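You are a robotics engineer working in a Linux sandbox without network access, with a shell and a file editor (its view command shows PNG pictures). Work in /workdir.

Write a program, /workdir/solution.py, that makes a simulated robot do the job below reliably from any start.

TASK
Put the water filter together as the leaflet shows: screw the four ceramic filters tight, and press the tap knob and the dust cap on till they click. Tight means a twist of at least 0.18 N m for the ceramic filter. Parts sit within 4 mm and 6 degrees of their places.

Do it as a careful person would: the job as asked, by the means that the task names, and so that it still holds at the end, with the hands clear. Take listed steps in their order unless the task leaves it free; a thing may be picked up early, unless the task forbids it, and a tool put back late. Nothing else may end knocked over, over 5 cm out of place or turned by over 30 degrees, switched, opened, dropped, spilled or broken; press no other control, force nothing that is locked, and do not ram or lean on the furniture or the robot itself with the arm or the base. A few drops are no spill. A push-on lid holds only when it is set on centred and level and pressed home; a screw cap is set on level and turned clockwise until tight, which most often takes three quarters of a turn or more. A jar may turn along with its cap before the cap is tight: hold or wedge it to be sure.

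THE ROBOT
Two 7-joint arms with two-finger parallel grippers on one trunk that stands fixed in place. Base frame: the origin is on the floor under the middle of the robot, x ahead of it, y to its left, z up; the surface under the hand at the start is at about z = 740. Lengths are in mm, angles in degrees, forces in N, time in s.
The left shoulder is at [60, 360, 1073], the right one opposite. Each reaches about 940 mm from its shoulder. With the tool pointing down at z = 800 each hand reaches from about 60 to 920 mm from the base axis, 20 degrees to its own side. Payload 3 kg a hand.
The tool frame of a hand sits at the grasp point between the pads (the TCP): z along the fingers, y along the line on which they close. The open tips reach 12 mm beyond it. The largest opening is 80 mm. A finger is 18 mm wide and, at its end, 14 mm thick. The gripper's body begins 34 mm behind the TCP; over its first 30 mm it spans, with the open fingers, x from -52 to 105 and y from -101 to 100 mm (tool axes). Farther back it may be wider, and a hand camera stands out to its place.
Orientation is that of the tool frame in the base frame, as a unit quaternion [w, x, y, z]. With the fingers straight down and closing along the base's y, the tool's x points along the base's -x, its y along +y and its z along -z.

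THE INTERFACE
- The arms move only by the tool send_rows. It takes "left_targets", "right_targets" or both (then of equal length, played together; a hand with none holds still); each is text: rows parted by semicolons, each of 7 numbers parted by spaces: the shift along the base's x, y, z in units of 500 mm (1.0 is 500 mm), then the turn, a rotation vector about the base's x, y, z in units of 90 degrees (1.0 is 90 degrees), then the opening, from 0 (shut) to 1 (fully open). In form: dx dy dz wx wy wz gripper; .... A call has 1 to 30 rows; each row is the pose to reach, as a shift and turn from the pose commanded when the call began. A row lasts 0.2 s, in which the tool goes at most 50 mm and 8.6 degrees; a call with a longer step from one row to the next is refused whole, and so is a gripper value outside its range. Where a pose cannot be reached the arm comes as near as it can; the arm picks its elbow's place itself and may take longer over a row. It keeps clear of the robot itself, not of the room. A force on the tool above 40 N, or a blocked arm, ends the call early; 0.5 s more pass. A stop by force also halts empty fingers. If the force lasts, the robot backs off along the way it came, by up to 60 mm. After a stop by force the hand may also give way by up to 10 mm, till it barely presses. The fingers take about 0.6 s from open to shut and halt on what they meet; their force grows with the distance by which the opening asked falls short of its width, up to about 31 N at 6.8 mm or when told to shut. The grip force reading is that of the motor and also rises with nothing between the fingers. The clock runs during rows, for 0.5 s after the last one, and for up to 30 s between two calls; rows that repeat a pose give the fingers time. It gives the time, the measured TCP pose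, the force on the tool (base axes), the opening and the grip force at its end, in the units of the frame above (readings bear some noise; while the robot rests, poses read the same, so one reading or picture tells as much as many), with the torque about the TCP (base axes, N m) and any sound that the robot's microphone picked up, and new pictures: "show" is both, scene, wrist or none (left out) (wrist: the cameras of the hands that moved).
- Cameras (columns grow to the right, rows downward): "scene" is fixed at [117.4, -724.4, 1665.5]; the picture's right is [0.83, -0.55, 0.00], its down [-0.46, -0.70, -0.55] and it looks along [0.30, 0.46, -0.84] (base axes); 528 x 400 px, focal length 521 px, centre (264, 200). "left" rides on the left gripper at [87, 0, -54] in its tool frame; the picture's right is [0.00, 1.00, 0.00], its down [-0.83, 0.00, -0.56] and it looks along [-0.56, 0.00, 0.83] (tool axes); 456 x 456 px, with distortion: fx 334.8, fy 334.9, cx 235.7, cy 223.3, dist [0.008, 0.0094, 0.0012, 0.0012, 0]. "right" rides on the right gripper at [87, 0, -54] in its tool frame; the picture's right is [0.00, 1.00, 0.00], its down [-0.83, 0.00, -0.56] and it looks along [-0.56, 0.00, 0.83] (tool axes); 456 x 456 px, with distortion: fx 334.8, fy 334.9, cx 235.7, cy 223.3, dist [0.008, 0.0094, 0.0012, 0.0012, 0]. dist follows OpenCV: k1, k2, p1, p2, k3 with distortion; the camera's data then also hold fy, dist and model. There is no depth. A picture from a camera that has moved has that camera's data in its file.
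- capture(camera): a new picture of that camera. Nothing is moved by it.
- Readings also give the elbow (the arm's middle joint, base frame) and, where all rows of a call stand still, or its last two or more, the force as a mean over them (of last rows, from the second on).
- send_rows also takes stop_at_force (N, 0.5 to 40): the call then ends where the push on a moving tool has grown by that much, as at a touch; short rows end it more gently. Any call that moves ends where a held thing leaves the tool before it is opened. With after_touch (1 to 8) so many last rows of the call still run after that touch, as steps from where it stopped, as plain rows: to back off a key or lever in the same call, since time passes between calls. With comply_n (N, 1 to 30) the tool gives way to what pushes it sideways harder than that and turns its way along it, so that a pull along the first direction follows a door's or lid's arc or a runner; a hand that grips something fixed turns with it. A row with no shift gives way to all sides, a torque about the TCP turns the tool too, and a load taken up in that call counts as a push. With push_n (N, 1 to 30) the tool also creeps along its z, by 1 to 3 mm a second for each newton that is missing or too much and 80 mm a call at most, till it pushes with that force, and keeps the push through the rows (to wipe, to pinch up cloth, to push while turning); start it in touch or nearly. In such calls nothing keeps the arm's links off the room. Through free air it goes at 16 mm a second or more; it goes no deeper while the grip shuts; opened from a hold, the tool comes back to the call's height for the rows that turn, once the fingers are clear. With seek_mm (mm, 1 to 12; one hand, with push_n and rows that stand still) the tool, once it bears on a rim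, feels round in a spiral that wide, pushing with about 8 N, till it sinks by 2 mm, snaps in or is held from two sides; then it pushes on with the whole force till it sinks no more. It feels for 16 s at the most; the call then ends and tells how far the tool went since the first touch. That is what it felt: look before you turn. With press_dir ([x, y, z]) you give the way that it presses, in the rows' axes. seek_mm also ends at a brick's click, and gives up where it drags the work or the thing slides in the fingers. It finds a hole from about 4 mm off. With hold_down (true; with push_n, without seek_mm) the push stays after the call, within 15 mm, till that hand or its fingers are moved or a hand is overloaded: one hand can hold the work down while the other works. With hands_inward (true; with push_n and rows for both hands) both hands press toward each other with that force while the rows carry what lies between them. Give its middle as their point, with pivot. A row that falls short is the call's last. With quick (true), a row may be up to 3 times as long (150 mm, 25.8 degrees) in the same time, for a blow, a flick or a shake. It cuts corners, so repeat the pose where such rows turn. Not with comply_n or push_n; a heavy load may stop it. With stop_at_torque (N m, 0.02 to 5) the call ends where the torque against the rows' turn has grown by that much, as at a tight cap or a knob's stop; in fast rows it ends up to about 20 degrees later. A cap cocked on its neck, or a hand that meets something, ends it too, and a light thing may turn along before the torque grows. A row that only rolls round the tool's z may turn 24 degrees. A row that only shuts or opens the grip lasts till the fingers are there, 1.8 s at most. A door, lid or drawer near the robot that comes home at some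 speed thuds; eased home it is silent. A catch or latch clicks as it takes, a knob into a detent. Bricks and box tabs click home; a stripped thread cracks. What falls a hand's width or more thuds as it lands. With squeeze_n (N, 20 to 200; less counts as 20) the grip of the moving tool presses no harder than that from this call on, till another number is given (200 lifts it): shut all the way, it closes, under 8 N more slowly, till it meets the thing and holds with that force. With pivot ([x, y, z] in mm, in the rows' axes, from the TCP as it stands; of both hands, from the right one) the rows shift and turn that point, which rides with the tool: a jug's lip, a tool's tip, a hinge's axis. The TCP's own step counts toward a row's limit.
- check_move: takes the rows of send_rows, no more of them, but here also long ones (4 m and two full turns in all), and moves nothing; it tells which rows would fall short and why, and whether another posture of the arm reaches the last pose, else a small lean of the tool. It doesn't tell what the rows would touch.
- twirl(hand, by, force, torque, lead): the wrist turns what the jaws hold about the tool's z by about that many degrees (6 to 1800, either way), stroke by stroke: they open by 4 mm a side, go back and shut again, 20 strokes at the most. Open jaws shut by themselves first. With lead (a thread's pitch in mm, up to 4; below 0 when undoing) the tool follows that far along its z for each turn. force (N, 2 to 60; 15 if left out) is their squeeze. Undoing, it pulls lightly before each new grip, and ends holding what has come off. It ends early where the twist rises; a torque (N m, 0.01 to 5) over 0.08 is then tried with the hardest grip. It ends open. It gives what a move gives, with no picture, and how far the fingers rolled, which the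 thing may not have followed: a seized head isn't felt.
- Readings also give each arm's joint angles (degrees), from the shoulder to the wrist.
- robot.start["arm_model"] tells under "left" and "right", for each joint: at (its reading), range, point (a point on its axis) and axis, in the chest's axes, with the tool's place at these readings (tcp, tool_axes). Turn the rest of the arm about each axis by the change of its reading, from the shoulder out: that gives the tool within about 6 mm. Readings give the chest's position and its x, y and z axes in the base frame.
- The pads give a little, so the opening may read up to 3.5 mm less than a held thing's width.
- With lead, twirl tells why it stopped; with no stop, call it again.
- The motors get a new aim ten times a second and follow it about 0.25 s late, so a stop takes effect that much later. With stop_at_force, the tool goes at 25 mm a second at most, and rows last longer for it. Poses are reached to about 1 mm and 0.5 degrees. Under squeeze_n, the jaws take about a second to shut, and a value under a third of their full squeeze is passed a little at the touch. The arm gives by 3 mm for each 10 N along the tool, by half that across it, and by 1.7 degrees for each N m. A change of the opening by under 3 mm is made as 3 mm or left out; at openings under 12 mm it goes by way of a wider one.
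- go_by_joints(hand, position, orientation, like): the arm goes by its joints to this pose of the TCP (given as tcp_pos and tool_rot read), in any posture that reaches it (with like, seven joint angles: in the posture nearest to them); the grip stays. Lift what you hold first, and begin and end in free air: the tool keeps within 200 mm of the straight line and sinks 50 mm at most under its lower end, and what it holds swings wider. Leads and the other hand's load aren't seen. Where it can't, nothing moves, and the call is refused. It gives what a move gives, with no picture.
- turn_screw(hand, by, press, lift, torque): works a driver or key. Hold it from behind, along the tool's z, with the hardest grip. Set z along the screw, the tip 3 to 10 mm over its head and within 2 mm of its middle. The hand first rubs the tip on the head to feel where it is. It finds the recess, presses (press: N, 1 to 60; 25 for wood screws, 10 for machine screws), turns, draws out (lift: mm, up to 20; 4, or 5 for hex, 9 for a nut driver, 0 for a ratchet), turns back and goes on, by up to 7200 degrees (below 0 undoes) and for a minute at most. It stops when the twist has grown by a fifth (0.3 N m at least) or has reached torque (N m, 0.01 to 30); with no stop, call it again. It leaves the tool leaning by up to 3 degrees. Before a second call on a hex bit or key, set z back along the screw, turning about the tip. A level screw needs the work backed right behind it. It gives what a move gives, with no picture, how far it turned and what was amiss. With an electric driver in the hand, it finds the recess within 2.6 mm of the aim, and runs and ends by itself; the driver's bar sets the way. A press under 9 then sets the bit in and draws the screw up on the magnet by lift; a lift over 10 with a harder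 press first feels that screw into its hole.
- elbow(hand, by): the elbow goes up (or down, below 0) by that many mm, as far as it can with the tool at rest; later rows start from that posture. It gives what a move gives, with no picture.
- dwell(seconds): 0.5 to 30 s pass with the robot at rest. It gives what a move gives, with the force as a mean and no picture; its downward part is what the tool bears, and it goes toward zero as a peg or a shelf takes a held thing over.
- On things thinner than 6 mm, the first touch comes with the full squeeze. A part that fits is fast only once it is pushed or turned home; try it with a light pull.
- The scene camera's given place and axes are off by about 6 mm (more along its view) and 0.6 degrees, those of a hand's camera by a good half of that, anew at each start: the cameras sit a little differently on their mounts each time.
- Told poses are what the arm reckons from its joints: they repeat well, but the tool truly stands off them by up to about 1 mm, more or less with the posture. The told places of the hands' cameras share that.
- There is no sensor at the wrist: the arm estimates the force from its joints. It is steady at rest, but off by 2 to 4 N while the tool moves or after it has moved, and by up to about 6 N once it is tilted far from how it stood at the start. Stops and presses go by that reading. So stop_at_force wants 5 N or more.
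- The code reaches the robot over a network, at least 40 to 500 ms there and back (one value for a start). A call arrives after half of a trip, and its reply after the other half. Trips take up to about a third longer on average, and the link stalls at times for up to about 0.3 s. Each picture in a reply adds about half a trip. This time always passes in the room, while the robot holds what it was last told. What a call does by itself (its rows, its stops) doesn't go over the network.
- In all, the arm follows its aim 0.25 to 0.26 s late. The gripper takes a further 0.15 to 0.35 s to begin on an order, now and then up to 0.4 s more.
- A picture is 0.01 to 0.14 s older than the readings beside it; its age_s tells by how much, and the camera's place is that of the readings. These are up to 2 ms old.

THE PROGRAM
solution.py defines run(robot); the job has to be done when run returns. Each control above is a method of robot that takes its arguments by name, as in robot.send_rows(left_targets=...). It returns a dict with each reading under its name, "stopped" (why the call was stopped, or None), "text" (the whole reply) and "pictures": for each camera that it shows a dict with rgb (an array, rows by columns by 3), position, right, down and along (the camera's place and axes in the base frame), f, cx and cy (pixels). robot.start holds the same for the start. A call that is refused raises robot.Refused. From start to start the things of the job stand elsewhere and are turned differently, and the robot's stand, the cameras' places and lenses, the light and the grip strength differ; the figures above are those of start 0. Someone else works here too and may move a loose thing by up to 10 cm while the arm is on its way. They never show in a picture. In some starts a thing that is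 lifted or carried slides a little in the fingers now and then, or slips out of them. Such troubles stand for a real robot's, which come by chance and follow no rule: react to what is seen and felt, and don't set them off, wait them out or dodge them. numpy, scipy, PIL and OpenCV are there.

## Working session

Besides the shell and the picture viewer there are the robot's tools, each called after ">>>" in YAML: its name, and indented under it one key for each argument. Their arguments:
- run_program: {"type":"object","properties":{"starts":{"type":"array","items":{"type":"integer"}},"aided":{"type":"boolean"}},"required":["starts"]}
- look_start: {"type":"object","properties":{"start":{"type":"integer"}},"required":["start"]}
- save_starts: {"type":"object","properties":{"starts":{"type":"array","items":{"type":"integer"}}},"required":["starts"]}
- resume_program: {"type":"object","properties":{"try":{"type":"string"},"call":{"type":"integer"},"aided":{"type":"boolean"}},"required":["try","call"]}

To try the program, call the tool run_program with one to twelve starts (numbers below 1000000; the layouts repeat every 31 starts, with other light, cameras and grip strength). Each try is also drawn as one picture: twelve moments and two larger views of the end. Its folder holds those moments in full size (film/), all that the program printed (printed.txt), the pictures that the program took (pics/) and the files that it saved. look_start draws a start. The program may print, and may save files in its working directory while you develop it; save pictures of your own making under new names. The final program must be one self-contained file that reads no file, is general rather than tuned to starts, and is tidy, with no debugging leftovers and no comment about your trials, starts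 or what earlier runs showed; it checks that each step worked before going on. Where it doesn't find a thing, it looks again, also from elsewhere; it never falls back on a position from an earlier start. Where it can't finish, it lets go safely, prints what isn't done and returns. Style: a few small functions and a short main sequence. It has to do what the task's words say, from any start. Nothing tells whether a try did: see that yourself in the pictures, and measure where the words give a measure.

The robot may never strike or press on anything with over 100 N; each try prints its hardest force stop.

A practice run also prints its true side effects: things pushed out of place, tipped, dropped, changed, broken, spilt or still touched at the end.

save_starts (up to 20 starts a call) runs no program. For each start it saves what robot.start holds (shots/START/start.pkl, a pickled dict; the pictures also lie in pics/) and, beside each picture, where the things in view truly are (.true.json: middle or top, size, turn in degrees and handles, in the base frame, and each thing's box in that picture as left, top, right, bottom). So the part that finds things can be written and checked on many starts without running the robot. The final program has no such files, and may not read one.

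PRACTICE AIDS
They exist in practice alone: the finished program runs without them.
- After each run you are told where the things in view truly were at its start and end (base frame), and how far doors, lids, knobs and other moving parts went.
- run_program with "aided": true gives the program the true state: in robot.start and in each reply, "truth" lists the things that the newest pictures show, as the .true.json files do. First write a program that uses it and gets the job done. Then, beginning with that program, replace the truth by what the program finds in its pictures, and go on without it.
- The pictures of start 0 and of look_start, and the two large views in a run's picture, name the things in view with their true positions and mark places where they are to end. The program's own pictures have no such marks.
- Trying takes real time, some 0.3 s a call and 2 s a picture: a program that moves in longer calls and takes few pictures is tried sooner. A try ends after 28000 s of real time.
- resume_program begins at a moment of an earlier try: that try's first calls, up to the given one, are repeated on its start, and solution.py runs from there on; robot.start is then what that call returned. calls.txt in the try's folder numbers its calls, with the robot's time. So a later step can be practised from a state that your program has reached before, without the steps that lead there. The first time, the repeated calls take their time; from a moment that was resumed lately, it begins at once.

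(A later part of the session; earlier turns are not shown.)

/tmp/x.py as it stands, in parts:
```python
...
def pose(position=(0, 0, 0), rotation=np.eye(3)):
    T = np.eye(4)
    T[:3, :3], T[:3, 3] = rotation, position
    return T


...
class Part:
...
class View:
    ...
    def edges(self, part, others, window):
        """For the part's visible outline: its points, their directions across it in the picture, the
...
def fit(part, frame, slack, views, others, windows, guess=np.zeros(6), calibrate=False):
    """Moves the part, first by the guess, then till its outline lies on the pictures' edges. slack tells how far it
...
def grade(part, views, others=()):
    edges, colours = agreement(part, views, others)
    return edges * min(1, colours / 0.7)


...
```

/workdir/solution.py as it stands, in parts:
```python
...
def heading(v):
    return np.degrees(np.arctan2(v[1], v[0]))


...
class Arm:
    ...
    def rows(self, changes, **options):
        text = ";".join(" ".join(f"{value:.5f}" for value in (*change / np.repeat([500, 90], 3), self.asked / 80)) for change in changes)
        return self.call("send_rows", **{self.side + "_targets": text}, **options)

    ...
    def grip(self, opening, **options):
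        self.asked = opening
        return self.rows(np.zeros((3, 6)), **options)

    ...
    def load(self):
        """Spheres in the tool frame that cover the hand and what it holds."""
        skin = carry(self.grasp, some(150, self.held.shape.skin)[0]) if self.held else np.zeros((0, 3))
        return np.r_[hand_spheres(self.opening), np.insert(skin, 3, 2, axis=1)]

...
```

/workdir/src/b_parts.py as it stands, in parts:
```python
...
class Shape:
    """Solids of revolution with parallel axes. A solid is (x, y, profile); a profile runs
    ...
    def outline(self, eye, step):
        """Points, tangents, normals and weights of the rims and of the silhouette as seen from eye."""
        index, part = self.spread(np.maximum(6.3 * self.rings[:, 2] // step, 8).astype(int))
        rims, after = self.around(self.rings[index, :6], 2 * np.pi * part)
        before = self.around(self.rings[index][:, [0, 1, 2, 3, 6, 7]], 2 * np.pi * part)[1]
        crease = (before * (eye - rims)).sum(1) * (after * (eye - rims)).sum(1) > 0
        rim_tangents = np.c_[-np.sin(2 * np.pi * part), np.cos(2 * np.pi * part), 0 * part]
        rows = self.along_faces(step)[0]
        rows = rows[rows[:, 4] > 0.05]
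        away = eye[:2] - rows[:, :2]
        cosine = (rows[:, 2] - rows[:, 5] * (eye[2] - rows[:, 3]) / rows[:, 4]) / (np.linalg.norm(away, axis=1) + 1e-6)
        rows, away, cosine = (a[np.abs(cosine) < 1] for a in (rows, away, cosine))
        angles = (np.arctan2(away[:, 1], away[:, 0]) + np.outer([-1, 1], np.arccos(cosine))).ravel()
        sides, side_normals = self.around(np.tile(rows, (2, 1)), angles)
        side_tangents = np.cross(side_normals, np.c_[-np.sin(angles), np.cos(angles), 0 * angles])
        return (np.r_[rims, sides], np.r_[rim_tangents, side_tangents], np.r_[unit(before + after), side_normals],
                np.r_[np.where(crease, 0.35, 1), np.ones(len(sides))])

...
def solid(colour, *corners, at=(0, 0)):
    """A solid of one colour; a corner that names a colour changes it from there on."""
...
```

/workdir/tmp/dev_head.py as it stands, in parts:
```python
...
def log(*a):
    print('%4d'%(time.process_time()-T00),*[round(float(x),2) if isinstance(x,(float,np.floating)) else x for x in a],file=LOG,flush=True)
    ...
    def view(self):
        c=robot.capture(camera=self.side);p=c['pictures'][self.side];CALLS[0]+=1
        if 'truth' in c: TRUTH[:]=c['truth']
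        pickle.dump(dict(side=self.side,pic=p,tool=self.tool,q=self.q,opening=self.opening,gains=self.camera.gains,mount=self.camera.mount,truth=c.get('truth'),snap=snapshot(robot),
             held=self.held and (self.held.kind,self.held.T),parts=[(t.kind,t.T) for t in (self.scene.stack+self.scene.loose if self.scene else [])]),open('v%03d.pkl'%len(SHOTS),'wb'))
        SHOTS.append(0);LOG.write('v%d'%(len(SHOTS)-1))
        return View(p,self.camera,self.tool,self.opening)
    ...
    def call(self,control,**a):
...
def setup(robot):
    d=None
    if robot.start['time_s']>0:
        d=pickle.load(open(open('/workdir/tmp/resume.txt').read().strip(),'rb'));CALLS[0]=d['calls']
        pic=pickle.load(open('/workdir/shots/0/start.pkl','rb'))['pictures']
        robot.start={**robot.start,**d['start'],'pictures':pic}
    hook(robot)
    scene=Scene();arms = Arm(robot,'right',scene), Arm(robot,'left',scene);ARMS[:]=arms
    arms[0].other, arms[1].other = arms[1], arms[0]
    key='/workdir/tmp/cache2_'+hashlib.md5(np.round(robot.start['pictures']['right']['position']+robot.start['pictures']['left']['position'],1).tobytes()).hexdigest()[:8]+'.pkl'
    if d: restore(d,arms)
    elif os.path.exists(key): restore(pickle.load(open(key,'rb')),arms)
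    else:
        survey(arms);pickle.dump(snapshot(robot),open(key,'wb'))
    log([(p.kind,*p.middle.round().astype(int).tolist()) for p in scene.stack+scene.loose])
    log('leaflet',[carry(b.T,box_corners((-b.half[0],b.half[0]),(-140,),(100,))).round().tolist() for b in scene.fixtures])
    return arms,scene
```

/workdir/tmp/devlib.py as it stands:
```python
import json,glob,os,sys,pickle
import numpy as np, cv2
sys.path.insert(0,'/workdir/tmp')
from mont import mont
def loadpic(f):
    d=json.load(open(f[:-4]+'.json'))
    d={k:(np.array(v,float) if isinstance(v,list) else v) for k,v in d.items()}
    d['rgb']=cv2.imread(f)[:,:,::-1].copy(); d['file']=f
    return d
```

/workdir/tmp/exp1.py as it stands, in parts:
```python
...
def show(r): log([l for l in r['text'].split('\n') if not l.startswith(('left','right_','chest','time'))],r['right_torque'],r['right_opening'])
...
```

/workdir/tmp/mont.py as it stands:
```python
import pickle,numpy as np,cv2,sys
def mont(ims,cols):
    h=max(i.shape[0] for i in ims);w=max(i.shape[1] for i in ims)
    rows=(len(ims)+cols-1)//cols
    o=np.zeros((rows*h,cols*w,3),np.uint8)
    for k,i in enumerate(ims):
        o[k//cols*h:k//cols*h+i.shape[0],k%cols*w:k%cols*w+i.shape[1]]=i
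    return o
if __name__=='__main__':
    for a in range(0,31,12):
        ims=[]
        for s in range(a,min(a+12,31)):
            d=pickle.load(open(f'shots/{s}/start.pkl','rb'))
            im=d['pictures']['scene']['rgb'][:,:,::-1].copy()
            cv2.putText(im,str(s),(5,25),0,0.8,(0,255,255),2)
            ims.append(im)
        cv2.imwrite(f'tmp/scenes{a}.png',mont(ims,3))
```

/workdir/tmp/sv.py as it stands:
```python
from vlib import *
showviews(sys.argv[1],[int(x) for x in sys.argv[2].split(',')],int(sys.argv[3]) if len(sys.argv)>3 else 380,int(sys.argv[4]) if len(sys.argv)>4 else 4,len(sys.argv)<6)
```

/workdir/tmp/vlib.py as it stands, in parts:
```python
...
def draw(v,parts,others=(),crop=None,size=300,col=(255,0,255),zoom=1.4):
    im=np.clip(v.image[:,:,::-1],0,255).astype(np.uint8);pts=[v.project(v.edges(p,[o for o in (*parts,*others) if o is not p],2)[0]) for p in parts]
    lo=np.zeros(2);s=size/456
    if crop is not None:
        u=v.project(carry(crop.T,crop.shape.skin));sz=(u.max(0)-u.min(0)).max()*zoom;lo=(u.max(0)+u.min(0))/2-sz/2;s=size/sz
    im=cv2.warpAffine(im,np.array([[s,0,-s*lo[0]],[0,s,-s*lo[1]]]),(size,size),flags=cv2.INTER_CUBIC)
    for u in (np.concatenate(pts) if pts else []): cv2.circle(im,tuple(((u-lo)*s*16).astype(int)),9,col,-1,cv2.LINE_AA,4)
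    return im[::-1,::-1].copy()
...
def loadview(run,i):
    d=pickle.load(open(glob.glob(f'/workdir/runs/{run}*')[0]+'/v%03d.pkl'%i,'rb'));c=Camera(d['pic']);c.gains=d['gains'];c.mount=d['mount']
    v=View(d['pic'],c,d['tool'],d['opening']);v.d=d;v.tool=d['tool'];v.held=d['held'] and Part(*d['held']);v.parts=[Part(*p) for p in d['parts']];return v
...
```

View /workdir/runs/012_start34/film.png

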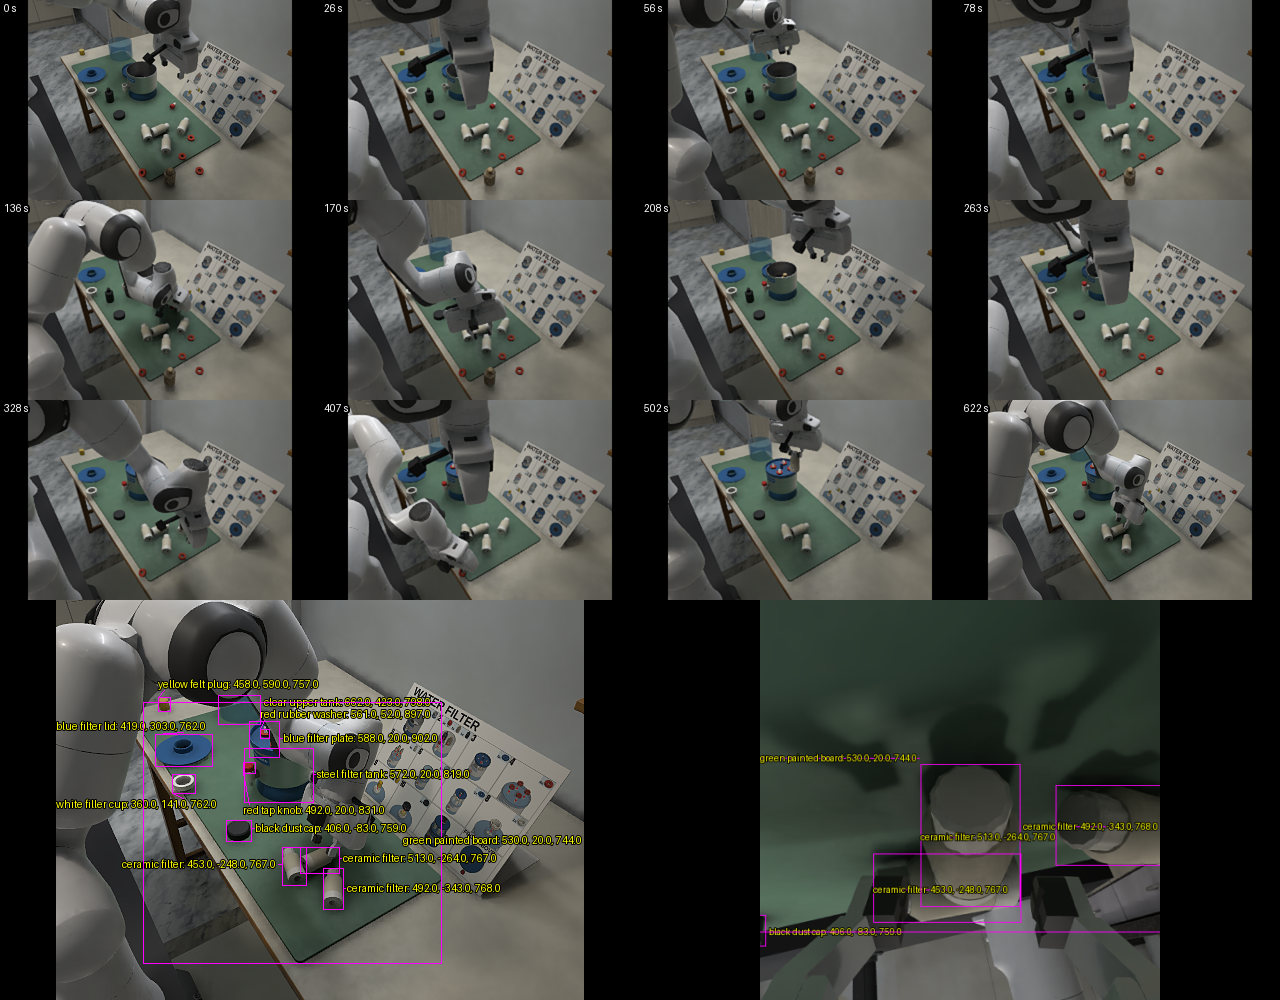

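```bash
cd /workdir && export OMP_NUM_THREADS=1 OPENBLAS_NUM_THREADS=1 && sed -n '296,312p' runs/012_start34/calls.txt; python3 - <<'E'
s=open('/workdir/tmp/dev_head.py').read()
s=s.replace("d=pickle.load(open(open('/workdir/tmp/resume.txt').read().strip(),'rb'));","d=pickle.load(open(open('/workdir/tmp/resume.txt').read().strip(),'rb'));d=d.get('snap',d);")
open('/workdir/tmp/dev_head.py','w').write(s)
E
cat > tmp/exp2.py <<'E'
def tr(arm):
    arm.view();log([(t['name'][:9],t['centre'],t['yaw'],t['tilt']) for t in TRUTH if t['centre'][2]>800])
def run(robot):
    arms,scene=setup(robot);arm=arms[0];tr(arm)
    for i in range(3):
        r=arm.call('twirl',hand=arm.side,by=720,force=15,torque=0.3,lead=2);show(r);arm.asked=arm.opening;tr(arm)
    r=arm.grip(0);show(r)
    for i in range(2):
        r=arm.rows(np.outer(np.arange(1,11),[0,0,0,0,0,-2]),stop_at_torque=0.3);show(r);tr(arm)
E
echo /workdir/runs/012_start34/v020.pkl > tmp/resume.txt; cat src/[a-h]_*.py tmp/dev_head.py tmp/exp1.py tmp/exp2.py > solution.py
```

```text
296 504.3 s capture
297 508.1 s send_rows
298 508.2 s capture
299 509.6 s send_rows
300 512.8 s send_rows
301 541.1 s twirl
302 541.2 s capture
303 570.5 s twirl
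304 570.5 s capture
305 600.0 s twirl
306 600.1 s capture
307 601.6 s send_rows
308 603.1 s send_rows
309 603.2 s capture
310 604.2 s send_rows
311 604.5 s capture
312 611.6 s send_rows
```

>>> resume_program:
  try: "012_start34"
  call: 306
  aided: true

```text
start 34: the program ran to its end; ended at 673 s after 12 calls; force stops 0; side effects: none; picture: runs/013_start34/film.png
truly, at the start (base frame, mm): steel filter tank middle [572.0, 20.0, 819.0], turned -90.0 degrees; black cartridge middle [416.0, 42.0, 789.0], turned 162.0 degrees; beige cartridge middle [415.0, -475.0, 780.0], turned -58.0 degrees; blue filter plate middle [645.0, 197.0, 769.0], turned -95.0 degrees; red rubber washer middle [348.0, -398.0, 752.0], turned 80.0 degrees; red rubber washer middle [601.0, -367.0, 753.0], turned 133.0 degrees; red rubber washer middle [532.0, -502.0, 744.0], turned 39.0 degrees; red rubber washer middle [513.0, -421.0, 753.0], turned -136.0 degrees; clear upper tank middle [662.0, 423.0, 798.0], turned -17.0 degrees; blue filter lid middle [419.0, 303.0, 762.0], turned 162.0 degrees; white filler cup middle [360.0, 141.0, 762.0], turned 56.0 degrees; yellow felt plug middle [458.0, 590.0, 757.0], turned 87.0 degrees; red tap knob middle [653.0, -167.0, 762.0], turned 25.0 degrees; ceramic filter middle [452.0, -248.0, 767.0], turned 163.0 degrees; ceramic filter middle [513.0, -265.0, 767.0], turned 89.0 degrees; ceramic filter middle [611.0, -302.0, 767.0], turned 123.0 degrees
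truly, at the end (base frame, mm): steel filter tank middle [541.0, 39.0, 819.0], turned -116.0 degrees; blue filter plate middle [557.0, 30.0, 902.0], turned 165.0 degrees; red rubber washer middle [521.0, 8.0, 897.0], turned -52.0 degrees; red rubber washer middle [537.0, 66.0, 897.0], turned 48.0 degrees; red rubber washer middle [595.0, 50.0, 897.0], turned -135.0 degrees; clear upper tank middle [662.0, 423.0, 798.0], turned -17.0 degrees; blue filter lid middle [419.0, 303.0, 762.0], turned 162.0 degrees; white filler cup middle [360.0, 141.0, 762.0], turned 56.0 degrees; yellow felt plug middle [458.0, 590.0, 757.0], turned 87.0 degrees; red tap knob middle [468.0, 74.0, 831.0], turned 169.0 degrees; ceramic filter middle [453.0, -248.0, 767.0], turned 163.0 degrees; ceramic filter middle [513.0, -264.0, 767.0], turned 89.0 degrees; ceramic filter middle [579.0, -7.0, 941.0], turned 114.0 degrees; ceramic filter middle [492.0, -343.0, 768.0], turned 145.0 degrees; black dust cap middle [406.0, -83.0, 759.0], turned 56.0 degrees; green painted board middle [530.0, 20.0, 744.0], turned -90.0 degrees
```

```bash
cd /workdir && cat runs/013_start34/log.txt | cut -c1-520 | tail -n +3
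```

```text
v0   0 [('steel fil', [572.0, 20.0, 819.0], -90.0, 0), ('blue filt', [588.0, 20.0, 902.0], -94.0, 0), ('red rubbe', [617.0, -12.0, 897.0], 47.0, 0), ('red rubbe', [557.0, -7.0, 897.0], 150.0, 0), ('red rubbe', [620.0, 47.0, 897.0], 95.0, 0), ('red rubbe', [561.0, 52.0, 897.0], -33.0, 0), ('red tap k', [492.0, 20.0, 831.0], -165.0, 0), ('ceramic f', [620.0, 48.0, 941.0], -130.0, 0)]
   0   call 308 twirl {'hand': 'right', 'by': 720, 'force': 15, 'torque': 0.3, 'lead': 2} | the twist at the wrist rose to the torque asked for [] [0.4, 0.1, 1.1] [593.    6.9 989. ]
   0 ['fingers rolled: 252.0', 'strokes: 5', 'stopped: the twist at the wrist rose to the torque asked for'] [0.12, 0.06, 0.2] 40.7
v1   0 [('steel fil', [541.0, 38.0, 819.0], -116.0, 0), ('blue filt', [558.0, 32.0, 902.0], -176.0, 0), ('red rubbe', [529.0, 0.0, 897.0], -33.0, 0), ('red rubbe', [527.0, 61.0, 897.0], 66.0, 0), ('red rubbe', [589.0, 4.0, 897.0], 11.0, 0), ('red rubbe', [587.0, 64.0, 897.0], -116.0, 0), ('red tap k', [469.0, 73.0, 831.0], 169.0, 0), ('ceramic f', [590.0, 4.0, 941.0], 133.0, 0)]
   0   call 310 twirl {'hand': 'right', 'by': 720, 'force': 15, 'torque': 0.3, 'lead': 2} | the grip shut on nothing [] [1.2, -0.4, 1.1] [582.7  -0.  993.3]
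   0 ['fingers rolled: 41.0', 'strokes: 1', 'stopped: the grip shut on nothing'] [0.23, 0.02, 0.25] 0.0
v2   0 [('steel fil', [541.0, 39.0, 819.0], -116.0, 0), ('blue filt', [557.0, 30.0, 902.0], 165.0, 0), ('red rubbe', [521.0, 8.0, 897.0], -52.0, 0), ('red rubbe', [537.0, 66.0, 897.0], 48.0, 0), ('red rubbe', [578.0, -7.0, 897.0], -8.0, 0), ('red rubbe', [595.0, 50.0, 897.0], -135.0, 0), ('red tap k', [468.0, 74.0, 831.0], 169.0, 0), ('ceramic f', [579.0, -7.0, 941.0], 114.0, 0)]
   0   call 312 twirl {'hand': 'right', 'by': 720, 'force': 15, 'torque': 0.3, 'lead': 2} | the jaws are shut, and hold nothing [] [1.1, -0.5, 1.2] [582.8  -0.1 993.3]
   0 ['fingers rolled: 0.0', 'strokes: 0', 'stopped: the jaws are shut, and hold nothing'] [0.26, 0.02, 0.25] 0.0
v3   0 [('steel fil', [541.0, 39.0, 819.0], -116.0, 0), ('blue filt', [557.0, 30.0, 902.0], 165.0, 0), ('red rubbe', [521.0, 8.0, 897.0], -52.0, 0), ('red rubbe', [537.0, 66.0, 897.0], 48.0, 0), ('red rubbe', [578.0, -7.0, 897.0], -8.0, 0), ('red rubbe', [595.0, 50.0, 897.0], -135.0, 0), ('red tap k', [468.0, 74.0, 831.0], 169.0, 0), ('ceramic f', [579.0, -7.0, 941.0], 114.0, 0)]
   0 ["right joints allow a turn about the tool's z of: [290.0, -70.0]"] [0.25, 0.0, 0.24] 0.0
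   0 ["right joints allow a turn about the tool's z of: [270.0, -90.0]"] [0.13, 0.25, 0.22] 0.0
v4   0 [('steel fil', [541.0, 39.0, 819.0], -116.0, 0), ('blue filt', [557.0, 30.0, 902.0], 165.0, 0), ('red rubbe', [521.0, 8.0, 897.0], -52.0, 0), ('red rubbe', [537.0, 66.0, 897.0], 48.0, 0), ('red rubbe', [578.0, -7.0, 897.0], -8.0, 0), ('red rubbe', [595.0, 50.0, 897.0], -135.0, 0), ('red tap k', [468.0, 74.0, 831.0], 169.0, 0), ('ceramic f', [579.0, -7.0, 941.0], 114.0, 0)]
   0 ["right joints allow a turn about the tool's z of: [250.0, -110.0]"] [0.19, 0.03, 0.08] 0.0
v5   0 [('steel fil', [541.0, 39.0, 819.0], -116.0, 0), ('blue filt', [557.0, 30.0, 902.0], 165.0, 0), ('red rubbe', [521.0, 8.0, 897.0], -52.0, 0), ('red rubbe', [537.0, 66.0, 897.0], 48.0, 0), ('red rubbe', [578.0, -7.0, 897.0], -8.0, 0), ('red rubbe', [595.0, 50.0, 897.0], -135.0, 0), ('red tap k', [468.0, 74.0, 831.0], 169.0, 0), ('ceramic f', [579.0, -7.0, 941.0], 114.0, 0)]
```

```bash
cd /workdir && cat > tmp/exp2.py <<'E'
def tr(arm):
    arm.view();g=lambda n:[t for t in TRUTH if n in t['name'] and t['centre'][2]>800][0]
    p,f,k=g('plate'),g('ceramic'),g('steel');r=arm.last
    log('rel',(f['yaw']-p['yaw']+180)%360-180,'f',f['centre'],f['yaw'],'p',p['centre'],p['yaw'],'k',k['centre'][:2],k['yaw'],'tool',arm.tool[:3,3].round(1),round(heading(arm.tool[:,0]),1),r['right_torque'],r['right_contact_force'],r['right_opening'])
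def run(robot):
    arms,scene=setup(robot);arm=arms[0]
    r=arm.grip(0);tr(arm)
    r=arm.rows(np.zeros((10,6)),push_n=15);show(r);tr(arm)
    for i in range(26):
        r=arm.rows(np.outer(np.minimum(np.arange(1,6),3),[0,0,0,0,0,-1 if i<14 else -3]),push_n=15);tr(arm)
E
cat src/[a-h]_*.py tmp/dev_head.py tmp/exp1.py tmp/exp2.py > solution.py
```

```text
(no output)
```

>>> resume_program:
  try: "012_start34"
  call: 306
  aided: true

```text
start 34: the program ran to its end; ended at 649 s after 56 calls; force stops 0; side effects: wf filter is still touched; picture: runs/014_start34/film.png
truly, at the start (base frame, mm): steel filter tank middle [572.0, 20.0, 819.0], turned -90.0 degrees; black cartridge middle [416.0, 42.0, 789.0], turned 162.0 degrees; beige cartridge middle [415.0, -475.0, 780.0], turned -58.0 degrees; blue filter plate middle [645.0, 197.0, 769.0], turned -95.0 degrees; red rubber washer middle [348.0, -398.0, 752.0], turned 80.0 degrees; red rubber washer middle [601.0, -367.0, 753.0], turned 133.0 degrees; red rubber washer middle [532.0, -502.0, 744.0], turned 39.0 degrees; red rubber washer middle [513.0, -421.0, 753.0], turned -136.0 degrees; clear upper tank middle [662.0, 423.0, 798.0], turned -17.0 degrees; blue filter lid middle [419.0, 303.0, 762.0], turned 162.0 degrees; white filler cup middle [360.0, 141.0, 762.0], turned 56.0 degrees; yellow felt plug middle [458.0, 590.0, 757.0], turned 87.0 degrees; red tap knob middle [653.0, -167.0, 762.0], turned 25.0 degrees; ceramic filter middle [452.0, -248.0, 767.0], turned 163.0 degrees; ceramic filter middle [513.0, -265.0, 767.0], turned 89.0 degrees; ceramic filter middle [611.0, -302.0, 767.0], turned 123.0 degrees
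truly, at the end (base frame, mm): steel filter tank middle [568.0, 73.0, 819.0], turned -127.0 degrees; blue filter plate middle [583.0, 63.0, 903.0], turned -167.0 degrees; red rubber washer middle [560.0, 27.0, 898.0], turned -26.0 degrees; red rubber washer middle [548.0, 86.0, 898.0], turned 77.0 degrees; red rubber washer middle [618.0, 41.0, 897.0], turned 17.0 degrees; red rubber washer middle [605.0, 99.0, 897.0], turned -106.0 degrees; clear upper tank middle [662.0, 423.0, 798.0], turned -17.0 degrees; blue filter lid middle [419.0, 303.0, 762.0], turned 162.0 degrees; white filler cup middle [360.0, 141.0, 762.0], turned 56.0 degrees; yellow felt plug middle [458.0, 590.0, 757.0], turned 87.0 degrees; red tap knob middle [503.0, 121.0, 831.0], turned 159.0 degrees; ceramic filter middle [454.0, -248.0, 767.0], turned 163.0 degrees; ceramic filter middle [514.0, -264.0, 767.0], turned 89.0 degrees; ceramic filter middle [619.0, 41.0, 941.0], turned 137.0 degrees; ceramic filter middle [492.0, -343.0, 768.0], turned 145.0 degrees; black dust cap middle [406.0, -83.0, 759.0], turned 56.0 degrees
```

```bash
cd /workdir && cat runs/014_start34/log.txt | cut -c1-320 | tail -n +3 | sed 's/\.0//g'
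```

```text
v0   0 rel -36 f [620, 48, 941] -130 p [588, 21, 902] -94 k [572, 20] -90 tool [620.2  48.3 976.1] -130.2 [0.39, 06, 0] [1.2, -1.3, 0.6] 25.5
   0 ["right joints allow a turn about the tool's z of: [140, -220]"] [0.38, 0.16, 03] 25.5
v1   0 rel -36 f [621, 49, 941] -130 p [589, 21, 902] -94 k [572, 20] -90 tool [620.4  48.4 976.1] -130.2 [0.38, 0.16, 03] [-3, -5, 14.2] 25.5
v2   0 rel -39 f [621, 49, 941] -133 p [589, 21, 902] -94 k [572, 20] -90 tool [620.6  49.  975.9] -132.8 [0.46, 0.1, 0.2] [-3.2, -4.9, 15.4] 25.5
v3   0 rel -42 f [621, 49, 941] -136 p [589, 21, 902] -94 k [572, 20] -90 tool [620.7  49.2 975.9] -136 [0.52, 0.29, 0.11] [-1.6, -2.7, 15.5] 25.5
v4   0 rel -45 f [621, 49, 941] -139 p [589, 21, 902] -94 k [572, 20] -90 tool [620.8  49.3 975.8] -138.9 [0.49, 0.38, 0.2] [-1.2, -3.2, 14.7] 25.5
v5   0 rel -47 f [621, 49, 941] -141 p [589, 21, 902] -94 k [572, 20] -90 tool [620.9  49.3 975.7] -141.7 [0.24, 0.22, 0.16] [-1.7, -3.4, 14.8] 25.5
v6   0 rel -48 f [621, 49, 941] -142 p [589, 21, 902] -94 k [573, 21] -90 tool [621.   49.5 975.4] -144.4 [0.35, 0.41, 0.14] [-0.9, -2.6, 15.3] 25.5
v7   0 rel -48 f [621, 49, 941] -142 p [589, 22, 902] -94 k [573, 21] -90 tool [620.9  49.4 975.2] -147.6 [0.37, 0.42, 0.35] [-1.6, -2.8, 15.1] 25.5
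v8   0 rel -49 f [621, 49, 941] -143 p [589, 22, 902] -94 k [573, 21] -90 tool [620.6  49.2 975.1] -150.5 [0.67, 0.47, 0.31] [-2.1, -4.5, 14.7] 25.3
v9   0 rel -49 f [621, 49, 941] -143 p [589, 22, 902] -94 k [573, 21] -90 tool [620.4  48.9 975.1] -153.5 [0.57, 0.46, 0.51] [-3.1, -4.3, 15.1] 25.3
v10   0 rel -50 f [622, 50, 941] -145 p [589, 22, 903] -95 k [572, 21] -90 tool [620.6  49.1 975.1] -156.4 [0.53, 0.45, 0.62] [-5, -3.6, 15.5] 25.3
v11   0 rel -51 f [622, 50, 941] -146 p [589, 23, 903] -95 k [572, 22] -91 tool [620.3  49.2 975.1] -159.5 [0.62, 0.29, 0.57] [-3.5, -2.8, 15.4] 25.3
v12   0 rel -52 f [622, 50, 941] -149 p [588, 24, 902] -97 k [571, 23] -92 tool [620.2  49.8 975.2] -162.3 [0.59, 0.36, 0.62] [-2.1, -3.3, 14.8] 25.3
v13   0 rel -52 f [622, 49, 941] -151 p [588, 24, 903] -99 k [571, 24] -92 tool [620.9  49.  975.1] -165.3 [0.64, 0.28, 0.62] [-2.3, -3.6, 15.3] 25.3
v14   0 rel -53 f [623, 49, 941] -154 p [587, 25, 903] -101 k [570, 25] -94 tool [621.1  49.  975.1] -168.7 [0.75, 0.41, 0.16] [-2.6, -6.3, 14.9] 25.3
v15   0 rel -53 f [622, 49, 941] -157 p [586, 27, 903] -104 k [568, 27] -95 tool [620.3  48.9 975.1] -171.6 [0.57, 0.23, 0.44] [-4.1, -6.9, 14.9] 25.3
v16   0 rel -54 f [622, 49, 941] -166 p [583, 33, 903] -112 k [565, 35] -101 tool [620.1  49.5 975.2] 179.6 [0.51, 0.19, 0.38] [-4.4, -2.9, 15.5] 25.3
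v17   0 rel -54 f [621, 50, 941] -175 p [580, 39, 903] -121 k [563, 42] -106 tool [619.9  50.2 975.2] 170.7 [0.51, 0.11, 0.33] [-5.6, -2.1, 15.3] 25.3
v18   0 rel -54 f [621, 50, 941] 177 p [579, 46, 903] -129 k [562, 50] -111 tool [619.8  50.8 975.1] 161.6 [0.59, -09, 0.32] [-6.2, -2.3, 14.6] 25.3
v19   0 rel -54 f [622, 50, 941] 170 p [579, 51, 903] -136 k [563, 57] -116 tool [619.8  51.2 975. ] 152.8 [0.77, 05, 0.49] [-3.9, -1.4, 16.6] 25.3
v20   0 rel -54 f [622, 49, 941] 167 p [580, 52, 903] -139 k [563, 59] -117 tool [619.8  51.2 975.1] 143.6 [0.73, -08, 0.62] [-4.3, -2.3, 17.3] 25.5
v21   0 rel -55 f [623, 48, 941] 165 p [580, 52, 903] -140 k [563, 59] -117 tool [620.   52.  975.3] 134.4 [0.54, -09, 0.34] [-4.6, -0.3, 14.7] 25.3
v22   0 rel -55 f [623, 47, 941] 160 p [580, 54, 903] -145 k [564, 62] -119 tool [620.   52.3 975.3] 125.8 [0.56, -0.42, 0.43] [-4.6, 0.6, 14.8] 25.1
v23   0 rel -56 f [622, 46, 941] 152 p [581, 59, 903] -152 k [565, 67] -122 tool [620.3  51.5 975.2] 116.8 [0.31, -0.18, 0.48] [-3.7, 0.2, 16.2] 25.1
v24   0 rel -56 f [622, 46, 941] 145 p [583, 63, 904] -159 k [567, 72] -126 tool [620.6  51.5 975.3] 107.8 [0.41, -0.32, 0.6] [-5.3, -0.8, 17.4] 25.3
v25   0 rel -56 f [621, 44, 941] 143 p [583, 63, 903] -161 k [568, 73] -126 tool [620.4  51.8 975.1] 98.8 [07, -0.33, 0.61] [-2.8, 2.8, 13.6] 25.5
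v26   0 rel -56 f [621, 43, 941] 141 p [583, 63, 903] -163 k [568, 73] -126 tool [620.9  51.8 975. ] 89.5 [0.29, -0.32, 0.39] [-0.3, 3.5, 15.1] 25.3
v27   0 rel -56 f [619, 41, 941] 137 p [583, 63, 903] -167 k [568, 73] -127 tool [621.5  50.8 975.2] 80.7 [0.21, -0.18, 0.51] [-1.2, -0.4, 17.5] 25.3
```

```bash
cd /workdir && cat > tmp/exp2.py <<'E'
def tr(arm,tag=''):
    arm.view();g=lambda n:[t for t in TRUTH if n in t['name'] and t['centre'][2]>800][0]
    p,f,k=g('plate'),g('ceramic'),g('steel');r=arm.last;i=lambda v:np.round(v).astype(int).tolist()
    log(tag,'rel',i((f['yaw']-p['yaw']+180)%360-180),'wind',i((heading(arm.tool[:,0])-f['yaw']+180)%360-180),'f',i(f['centre']),'p',i(p['centre']),i(p['yaw']),'k',i(k['centre'][:2]),i(k['yaw']),'z',round(arm.tool[2,3],1),'j7',i(arm.q[6]),r['right_torque'][2],i(r['right_contact_force']),r['right_opening'])
def spin(arm,by,step,**k):
    n=int(abs(by)/step);return arm.rows(np.outer(np.arange(1,n+1)/n,[0,0,0,0,0,-by]),**k)
def run(robot):
    arms,scene=setup(robot);arm=arms[0]
    r=arm.grip(0);tr(arm)
    spin(arm,-120,20);tr(arm,'undone')
    spin(arm,200,20,push_n=12,stop_at_torque=0.25);tr(arm,'fast')
    arm.grip(35);tr(arm,'open');spin(arm,-100,20);arm.grip(0);tr(arm,'regrip')
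    arm.rows(np.zeros((8,6)),push_n=28);tr(arm,'push')
    spin(arm,45,1.5,push_n=28,stop_at_torque=0.4);tr(arm,'slow')
    arm.grip(35);tr(arm,'open');arm.grip(0);arm.rows(np.zeros((8,6)),push_n=28);tr(arm,'regrip')
    for i in range(7): spin(arm,-3,1,push_n=28);tr(arm,'undo')
    for i in range(12): spin(arm,6,1.5,push_n=30);tr(arm,'on')
E
cat src/[a-h]_*.py tmp/dev_head.py tmp/exp1.py tmp/exp2.py > solution.py; python3 tmp/sv.py 012 7,8,9,10,15,17,23,24 300 4
```

```text
(no output)
```

>>> resume_program:
  try: "012_start34"
  call: 306
  aided: true

```text
start 34: the program ran to its end; ended at 651 s after 58 calls; force stops 0; side effects: wf filter is still touched; picture: runs/015_start34/film.png
truly, at the start (base frame, mm): steel filter tank middle [572.0, 20.0, 819.0], turned -90.0 degrees; black cartridge middle [416.0, 42.0, 789.0], turned 162.0 degrees; beige cartridge middle [415.0, -475.0, 780.0], turned -58.0 degrees; blue filter plate middle [645.0, 197.0, 769.0], turned -95.0 degrees; red rubber washer middle [348.0, -398.0, 752.0], turned 80.0 degrees; red rubber washer middle [601.0, -367.0, 753.0], turned 133.0 degrees; red rubber washer middle [532.0, -502.0, 744.0], turned 39.0 degrees; red rubber washer middle [513.0, -421.0, 753.0], turned -136.0 degrees; clear upper tank middle [662.0, 423.0, 798.0], turned -17.0 degrees; blue filter lid middle [419.0, 303.0, 762.0], turned 162.0 degrees; white filler cup middle [360.0, 141.0, 762.0], turned 56.0 degrees; yellow felt plug middle [458.0, 590.0, 757.0], turned 87.0 degrees; red tap knob middle [653.0, -167.0, 762.0], turned 25.0 degrees; ceramic filter middle [452.0, -248.0, 767.0], turned 163.0 degrees; ceramic filter middle [513.0, -265.0, 767.0], turned 89.0 degrees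; ceramic filter middle [611.0, -302.0, 767.0], turned 123.0 degrees
truly, at the end (base frame, mm): steel filter tank middle [567.0, 52.0, 819.0], turned -111.0 degrees; blue filter plate middle [585.0, 47.0, 903.0], turned -111.0 degrees; red rubber washer middle [603.0, 7.0, 897.0], turned 30.0 degrees; red rubber washer middle [547.0, 30.0, 897.0], turned 134.0 degrees; red rubber washer middle [623.0, 63.0, 897.0], turned 76.0 degrees; red rubber washer middle [568.0, 85.0, 897.0], turned -50.0 degrees; clear upper tank middle [662.0, 424.0, 798.0], turned -17.0 degrees; blue filter lid middle [419.0, 304.0, 762.0], turned 162.0 degrees; white filler cup middle [360.0, 141.0, 762.0], turned 56.0 degrees; yellow felt plug middle [458.0, 590.0, 757.0], turned 87.0 degrees; red tap knob middle [492.0, 81.0, 831.0], turned 174.0 degrees; ceramic filter middle [454.0, -248.0, 767.0], turned 163.0 degrees; ceramic filter middle [514.0, -264.0, 767.0], turned 89.0 degrees; ceramic filter middle [624.0, 64.0, 941.0], turned -164.0 degrees; ceramic filter middle [492.0, -343.0, 768.0], turned 145.0 degrees; black dust cap middle [406.0, -83.0, 759.0], turned 56.0 degrees
```

```bash
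cd /workdir && cat runs/015_start34/log.txt | cut -c1-260 | tail -n +3
```

```text
v0   0  rel -36 wind 0 f [620, 48, 941] p [588, 21, 902] -94 k [572, 20] -90 z 976.1 j7 -7 0.02 [1, -1, 0] 25.5
v1   0 undone rel 80 wind 0 f [620, 49, 942] p [589, 19, 902] -90 k [572, 20] -90 z 976.8 j7 -123 0.11 [0, -1, 6] 25.5
   0   call 311 send_rows {'push_n': 12, 'stop_at_torque': 0.25} | stopped in row 8 (right hand): the torque grew by the amount asked; the commanded pose is now t [] [-0.2, -0.4, 1.9] [619.9  49.4 975.4]
v2   0 fast rel -47 wind -10 f [621, 50, 941] p [591, 19, 902] -89 k [572, 20] -90 z 975.4 j7 7 -0.01 [0, 0, 2] 25.3
v3   0 open rel -47 wind -10 f [621, 50, 941] p [591, 20, 902] -89 k [572, 20] -90 z 975.3 j7 7 -0.03 [0, -1, 1] 35.1
v4   0 regrip rel -47 wind 90 f [620, 50, 941] p [591, 19, 902] -89 k [572, 20] -90 z 975.7 j7 -89 0.09 [2, -1, 1] 25.5
v5   0 push rel -47 wind 90 f [621, 50, 941] p [591, 19, 902] -89 k [572, 20] -90 z 975.5 j7 -89 0.17 [-3, -7, 27] 25.5
   0   call 320 send_rows {'push_n': 28, 'stop_at_torque': 0.4} | stopped in row 10 (right hand): the torque grew by the amount asked; the commanded pose is now  [] [-1.6, -0.7, 0.7] [622.4  48.7 974.9]
v6   0 slow rel -49 wind 80 f [621, 51, 941] p [592, 21, 902] -89 k [572, 21] -90 z 974.9 j7 -78 0.29 [-2, -1, 1] 25.3
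v7   0 open rel -49 wind 80 f [620, 50, 941] p [590, 20, 902] -89 k [572, 21] -90 z 974.6 j7 -78 0.17 [0, 0, 1] 35.1
v8   0 regrip rel -48 wind 80 f [622, 52, 941] p [592, 22, 903] -90 k [573, 21] -90 z 975.3 j7 -78 0.1 [-8, -6, 28] 25.3
v9   0 undo rel -47 wind 81 f [622, 52, 941] p [592, 22, 903] -89 k [573, 21] -90 z 975.2 j7 -80 0.03 [-6, -6, 28] 25.3
v10   0 undo rel -44 wind 81 f [622, 52, 941] p [592, 22, 903] -89 k [573, 21] -90 z 975.2 j7 -83 -0.02 [-8, -7, 28] 25.3
v11   0 undo rel -41 wind 81 f [622, 52, 941] p [592, 22, 903] -89 k [573, 21] -90 z 975.2 j7 -86 0.24 [-8, -6, 28] 25.3
v12   0 undo rel -38 wind 81 f [622, 52, 941] p [592, 22, 903] -89 k [573, 21] -90 z 975.4 j7 -89 0.1 [-7, -7, 27] 25.3
v13   0 undo rel -35 wind 81 f [622, 52, 941] p [592, 22, 902] -89 k [573, 21] -90 z 975.4 j7 -92 0.07 [-3, -4, 28] 25.3
v14   0 undo rel -32 wind 81 f [622, 52, 941] p [592, 22, 902] -89 k [573, 21] -90 z 975.4 j7 -95 0.04 [-1, -4, 27] 25.3
v15   0 undo rel -29 wind 81 f [622, 52, 941] p [593, 22, 902] -89 k [573, 21] -90 z 975.4 j7 -97 0.14 [-2, -4, 29] 25.3
v16   0 on rel -34 wind 80 f [622, 52, 941] p [593, 22, 902] -89 k [574, 21] -90 z 975.3 j7 -92 0.29 [-4, -6, 30] 25.3
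v17   0 on rel -40 wind 80 f [622, 52, 941] p [593, 22, 902] -89 k [574, 21] -90 z 975.2 j7 -86 0.26 [-7, -6, 30] 25.3
v18   0 on rel -46 wind 81 f [622, 52, 941] p [593, 22, 902] -89 k [574, 21] -90 z 975.2 j7 -81 0.49 [-5, -8, 30] 25.3
v19   0 on rel -50 wind 79 f [623, 52, 941] p [593, 22, 902] -89 k [574, 21] -90 z 975.1 j7 -75 0.54 [-6, -7, 28] 25.3
v20   0 on rel -51 wind 75 f [622, 53, 941] p [593, 23, 902] -90 k [574, 21] -90 z 974.8 j7 -70 0.75 [-3, -7, 30] 25.3
v21   0 on rel -52 wind 71 f [623, 54, 941] p [592, 24, 903] -91 k [573, 23] -91 z 974.9 j7 -64 0.57 [-4, -9, 30] 25.5
v22   0 on rel -52 wind 67 f [622, 55, 941] p [591, 26, 903] -93 k [571, 25] -93 z 975.0 j7 -58 0.45 [-5, -8, 30] 25.5
v23   0 on rel -52 wind 64 f [622, 56, 941] p [589, 29, 903] -96 k [569, 29] -96 z 975.3 j7 -52 0.34 [-6, -6, 30] 25.5
v24   0 on rel -52 wind 60 f [622, 58, 941] p [588, 32, 903] -98 k [568, 32] -98 z 975.3 j7 -47 0.33 [-10, -5, 30] 25.3
v25   0 on rel -53 wind 59 f [622, 60, 941] p [586, 36, 903] -102 k [566, 39] -102 z 975.2 j7 -41 0.48 [-9, -3, 28] 25.3
v26   0 on rel -53 wind 58 f [623, 62, 941] p [585, 42, 903] -107 k [566, 47] -107 z 975.2 j7 -35 0.52 [-10, -1, 32] 25.3
v27   0 on rel -53 wind 56 f [624, 64, 941] p [585, 47, 903] -111 k [567, 52] -111 z 974.9 j7 -30 0.38 [-10, 4, 28] 25.3
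```

View /workdir/tmp/a.png

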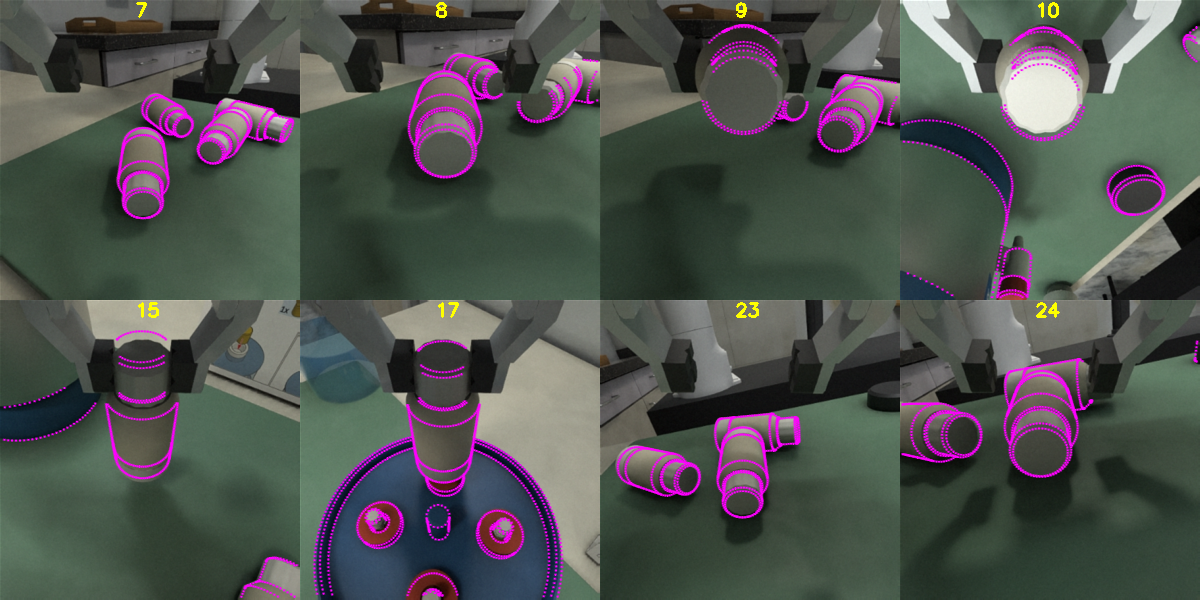

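```bash
cd /workdir && export OMP_NUM_THREADS=1 OPENBLAS_NUM_THREADS=1 && cat > tmp/t5.py <<'E'
from vlib import *
ims=[]
for i,c in((12,(560.3,-150,749)),(13,(560.3,-150,749)),(14,(560.3,-150,749)),(22,(620.5,48.7,901))):
    v=loadview('012',i);p=Part('filter',pose(c));fit(p,p.T,[3,3,.01,.01,.01,.01],[v],[],(5,3,2));print(i,p.T[:3,3],grade(p,[v]))
    v.image=v.image*1.6;ims+=[draw(v,[p],crop=p,size=320,zoom=1.15)];ims+=[draw(v,[],crop=p,size=320,zoom=1.15)]
cv2.imwrite('/workdir/tmp/a.png',mont(ims,4))
E
python3 tmp/t5.py
```

```text
12 [ 560.79670552 -151.00643899  748.99984928] 0.4202331584179339
13 [ 559.76696464 -150.50233244  748.99992183] 0.5572080642151168
14 [ 559.3691546  -150.41971528  748.99982328] 0.41590418302633275
22 [620.56275187  48.43012078 900.99990127] 0.5586647829265117
```

View /workdir/tmp/a.png

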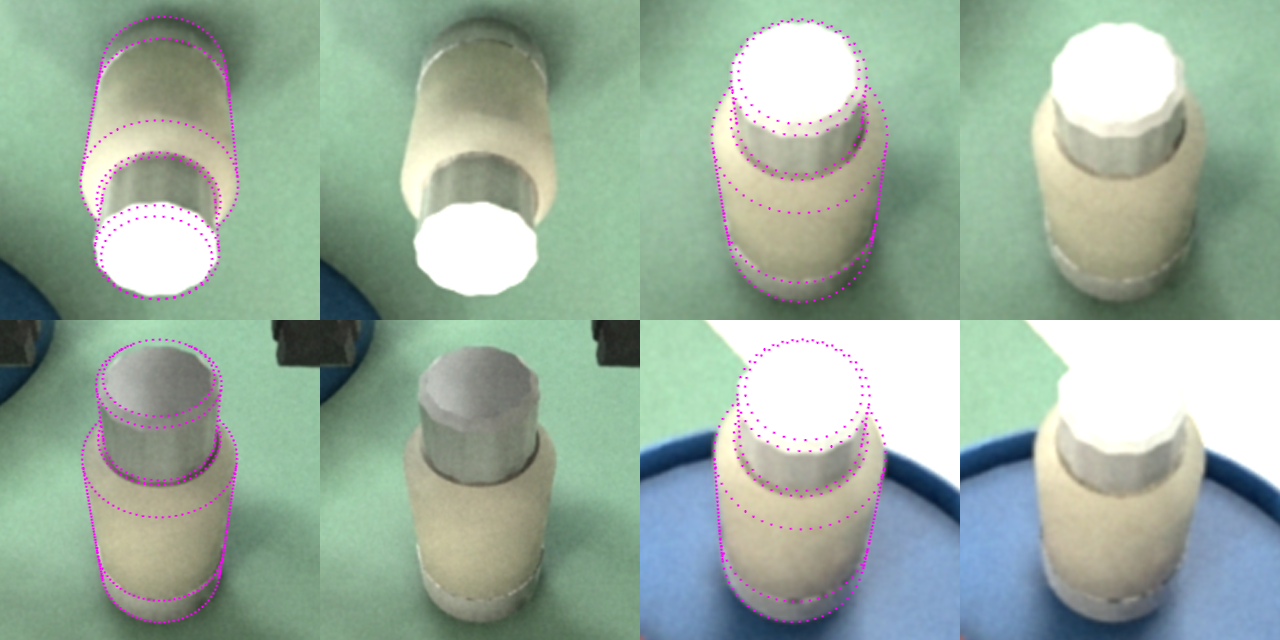

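```bash
cd /workdir && export OMP_NUM_THREADS=1 OPENBLAS_NUM_THREADS=1 && python3 - <<'E'
def sub(f,a,b):
    s=open(f).read();assert s.count(a)==1,(f,a,s.count(a));open(f,'w').write(s.replace(a,b))
sub('src/b_parts.py','np.r_[np.where(crease, 0.35, 1), np.ones(len(sides))])','np.r_[np.where(crease, 0.4 - 0.4 * (before * after).sum(1), 1), np.ones(len(sides))])')
E
cat > tmp/t6.py <<'E'
from vlib import *
np.set_printoptions(suppress=True,precision=2,linewidth=170)
def mk(p):
    a,b,c,d,e,f,g,h,k=p
    return Shape(solid("pale",(0,16),(5.5,16),(7.3,0),(a,0),(a,b),(c,d),(e,f),(g,f),(g,h-k),(g-k,h),(0,h)))
G=[]
for idx in((7,8),(11,12,13,14),(19,21,22),(23,24),(10,),(17,)):
    V=[loadview('012',i) for i in idx];v=V[-1]
    c=v.held if v.held else min([p for p in v.parts if p.kind=='filter'],key=lambda p:np.linalg.norm(p.middle-v.tool[:3,3]))
    G.append((V,c,[p for p in v.parts if p is not c]))
def score(p,show=False):
    S=mk(p);tot=0
    for V,c,o in G:
        q=Part('filter',c.T);q.shape=S;fit(q,pose(q.middle),[3,3,3,1,1,1],V,o,(4,2,1.5))
        for v in V:
            off,w,s=v.edges(q,o,3)[2:];tot+=(w*s*np.exp(-(off/1.0)**2)).sum()/w.sum()
        if show: print(q.middle,grade(q,V,o))
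    return tot
p=np.array([19,15,18.4,56,14,62,12.8,80,1.5]);best=score(p,True)
for st in(1,.5,.25):
  for rep in range(2):
    for i in range(9):
        for s in(-st,st):
            q=p.copy();q[i]+=s*(.5 if i in(0,2,6) else 1)
            if q[8]<.2 or q[4]<q[6]+.2: continue
            v=score(q)
            if v>best: best,p=v,q;break
  print(p,best)
score(p,True)
E
time python3 tmp/t6.py
```

```text
[ 612.21 -303.79  765.58] 0.6578056894694062
[ 560.22 -149.93  786.56] 0.6657288780473986
[620.94  49.75 940.75] 0.4991386886373097
[ 512.96 -264.29  765.57] 0.5917557659778833
[ 559.54 -150.68  839.05] 0.164443847949175
[620.18  49.74 960.5 ] 0.6769407468148236
[19.  13.  18.4 57.  14.  63.  12.8 80.   1.5] 7.99531338096761
[19.  12.  18.4 56.5 14.  62.5 12.8 80.   1.5] 8.090572171692234
[18.88 11.5  18.4  56.5  14.   62.5  12.8  80.    1.75] 8.154479296760742
[ 612.4  -303.66  765.73] 0.6999295333529547
[ 560.22 -150.    786.57] 0.6808099433854184
[620.79  49.59 940.86] 0.525267941705248
[ 513.26 -264.24  765.74] 0.6206173353356466
[ 559.75 -150.83  839.27] 0.15324641083894158
[619.89  49.38 960.88] 0.6931116058373791
real	0m25.900s
user	0m25.762s
sys	0m0.160s
```

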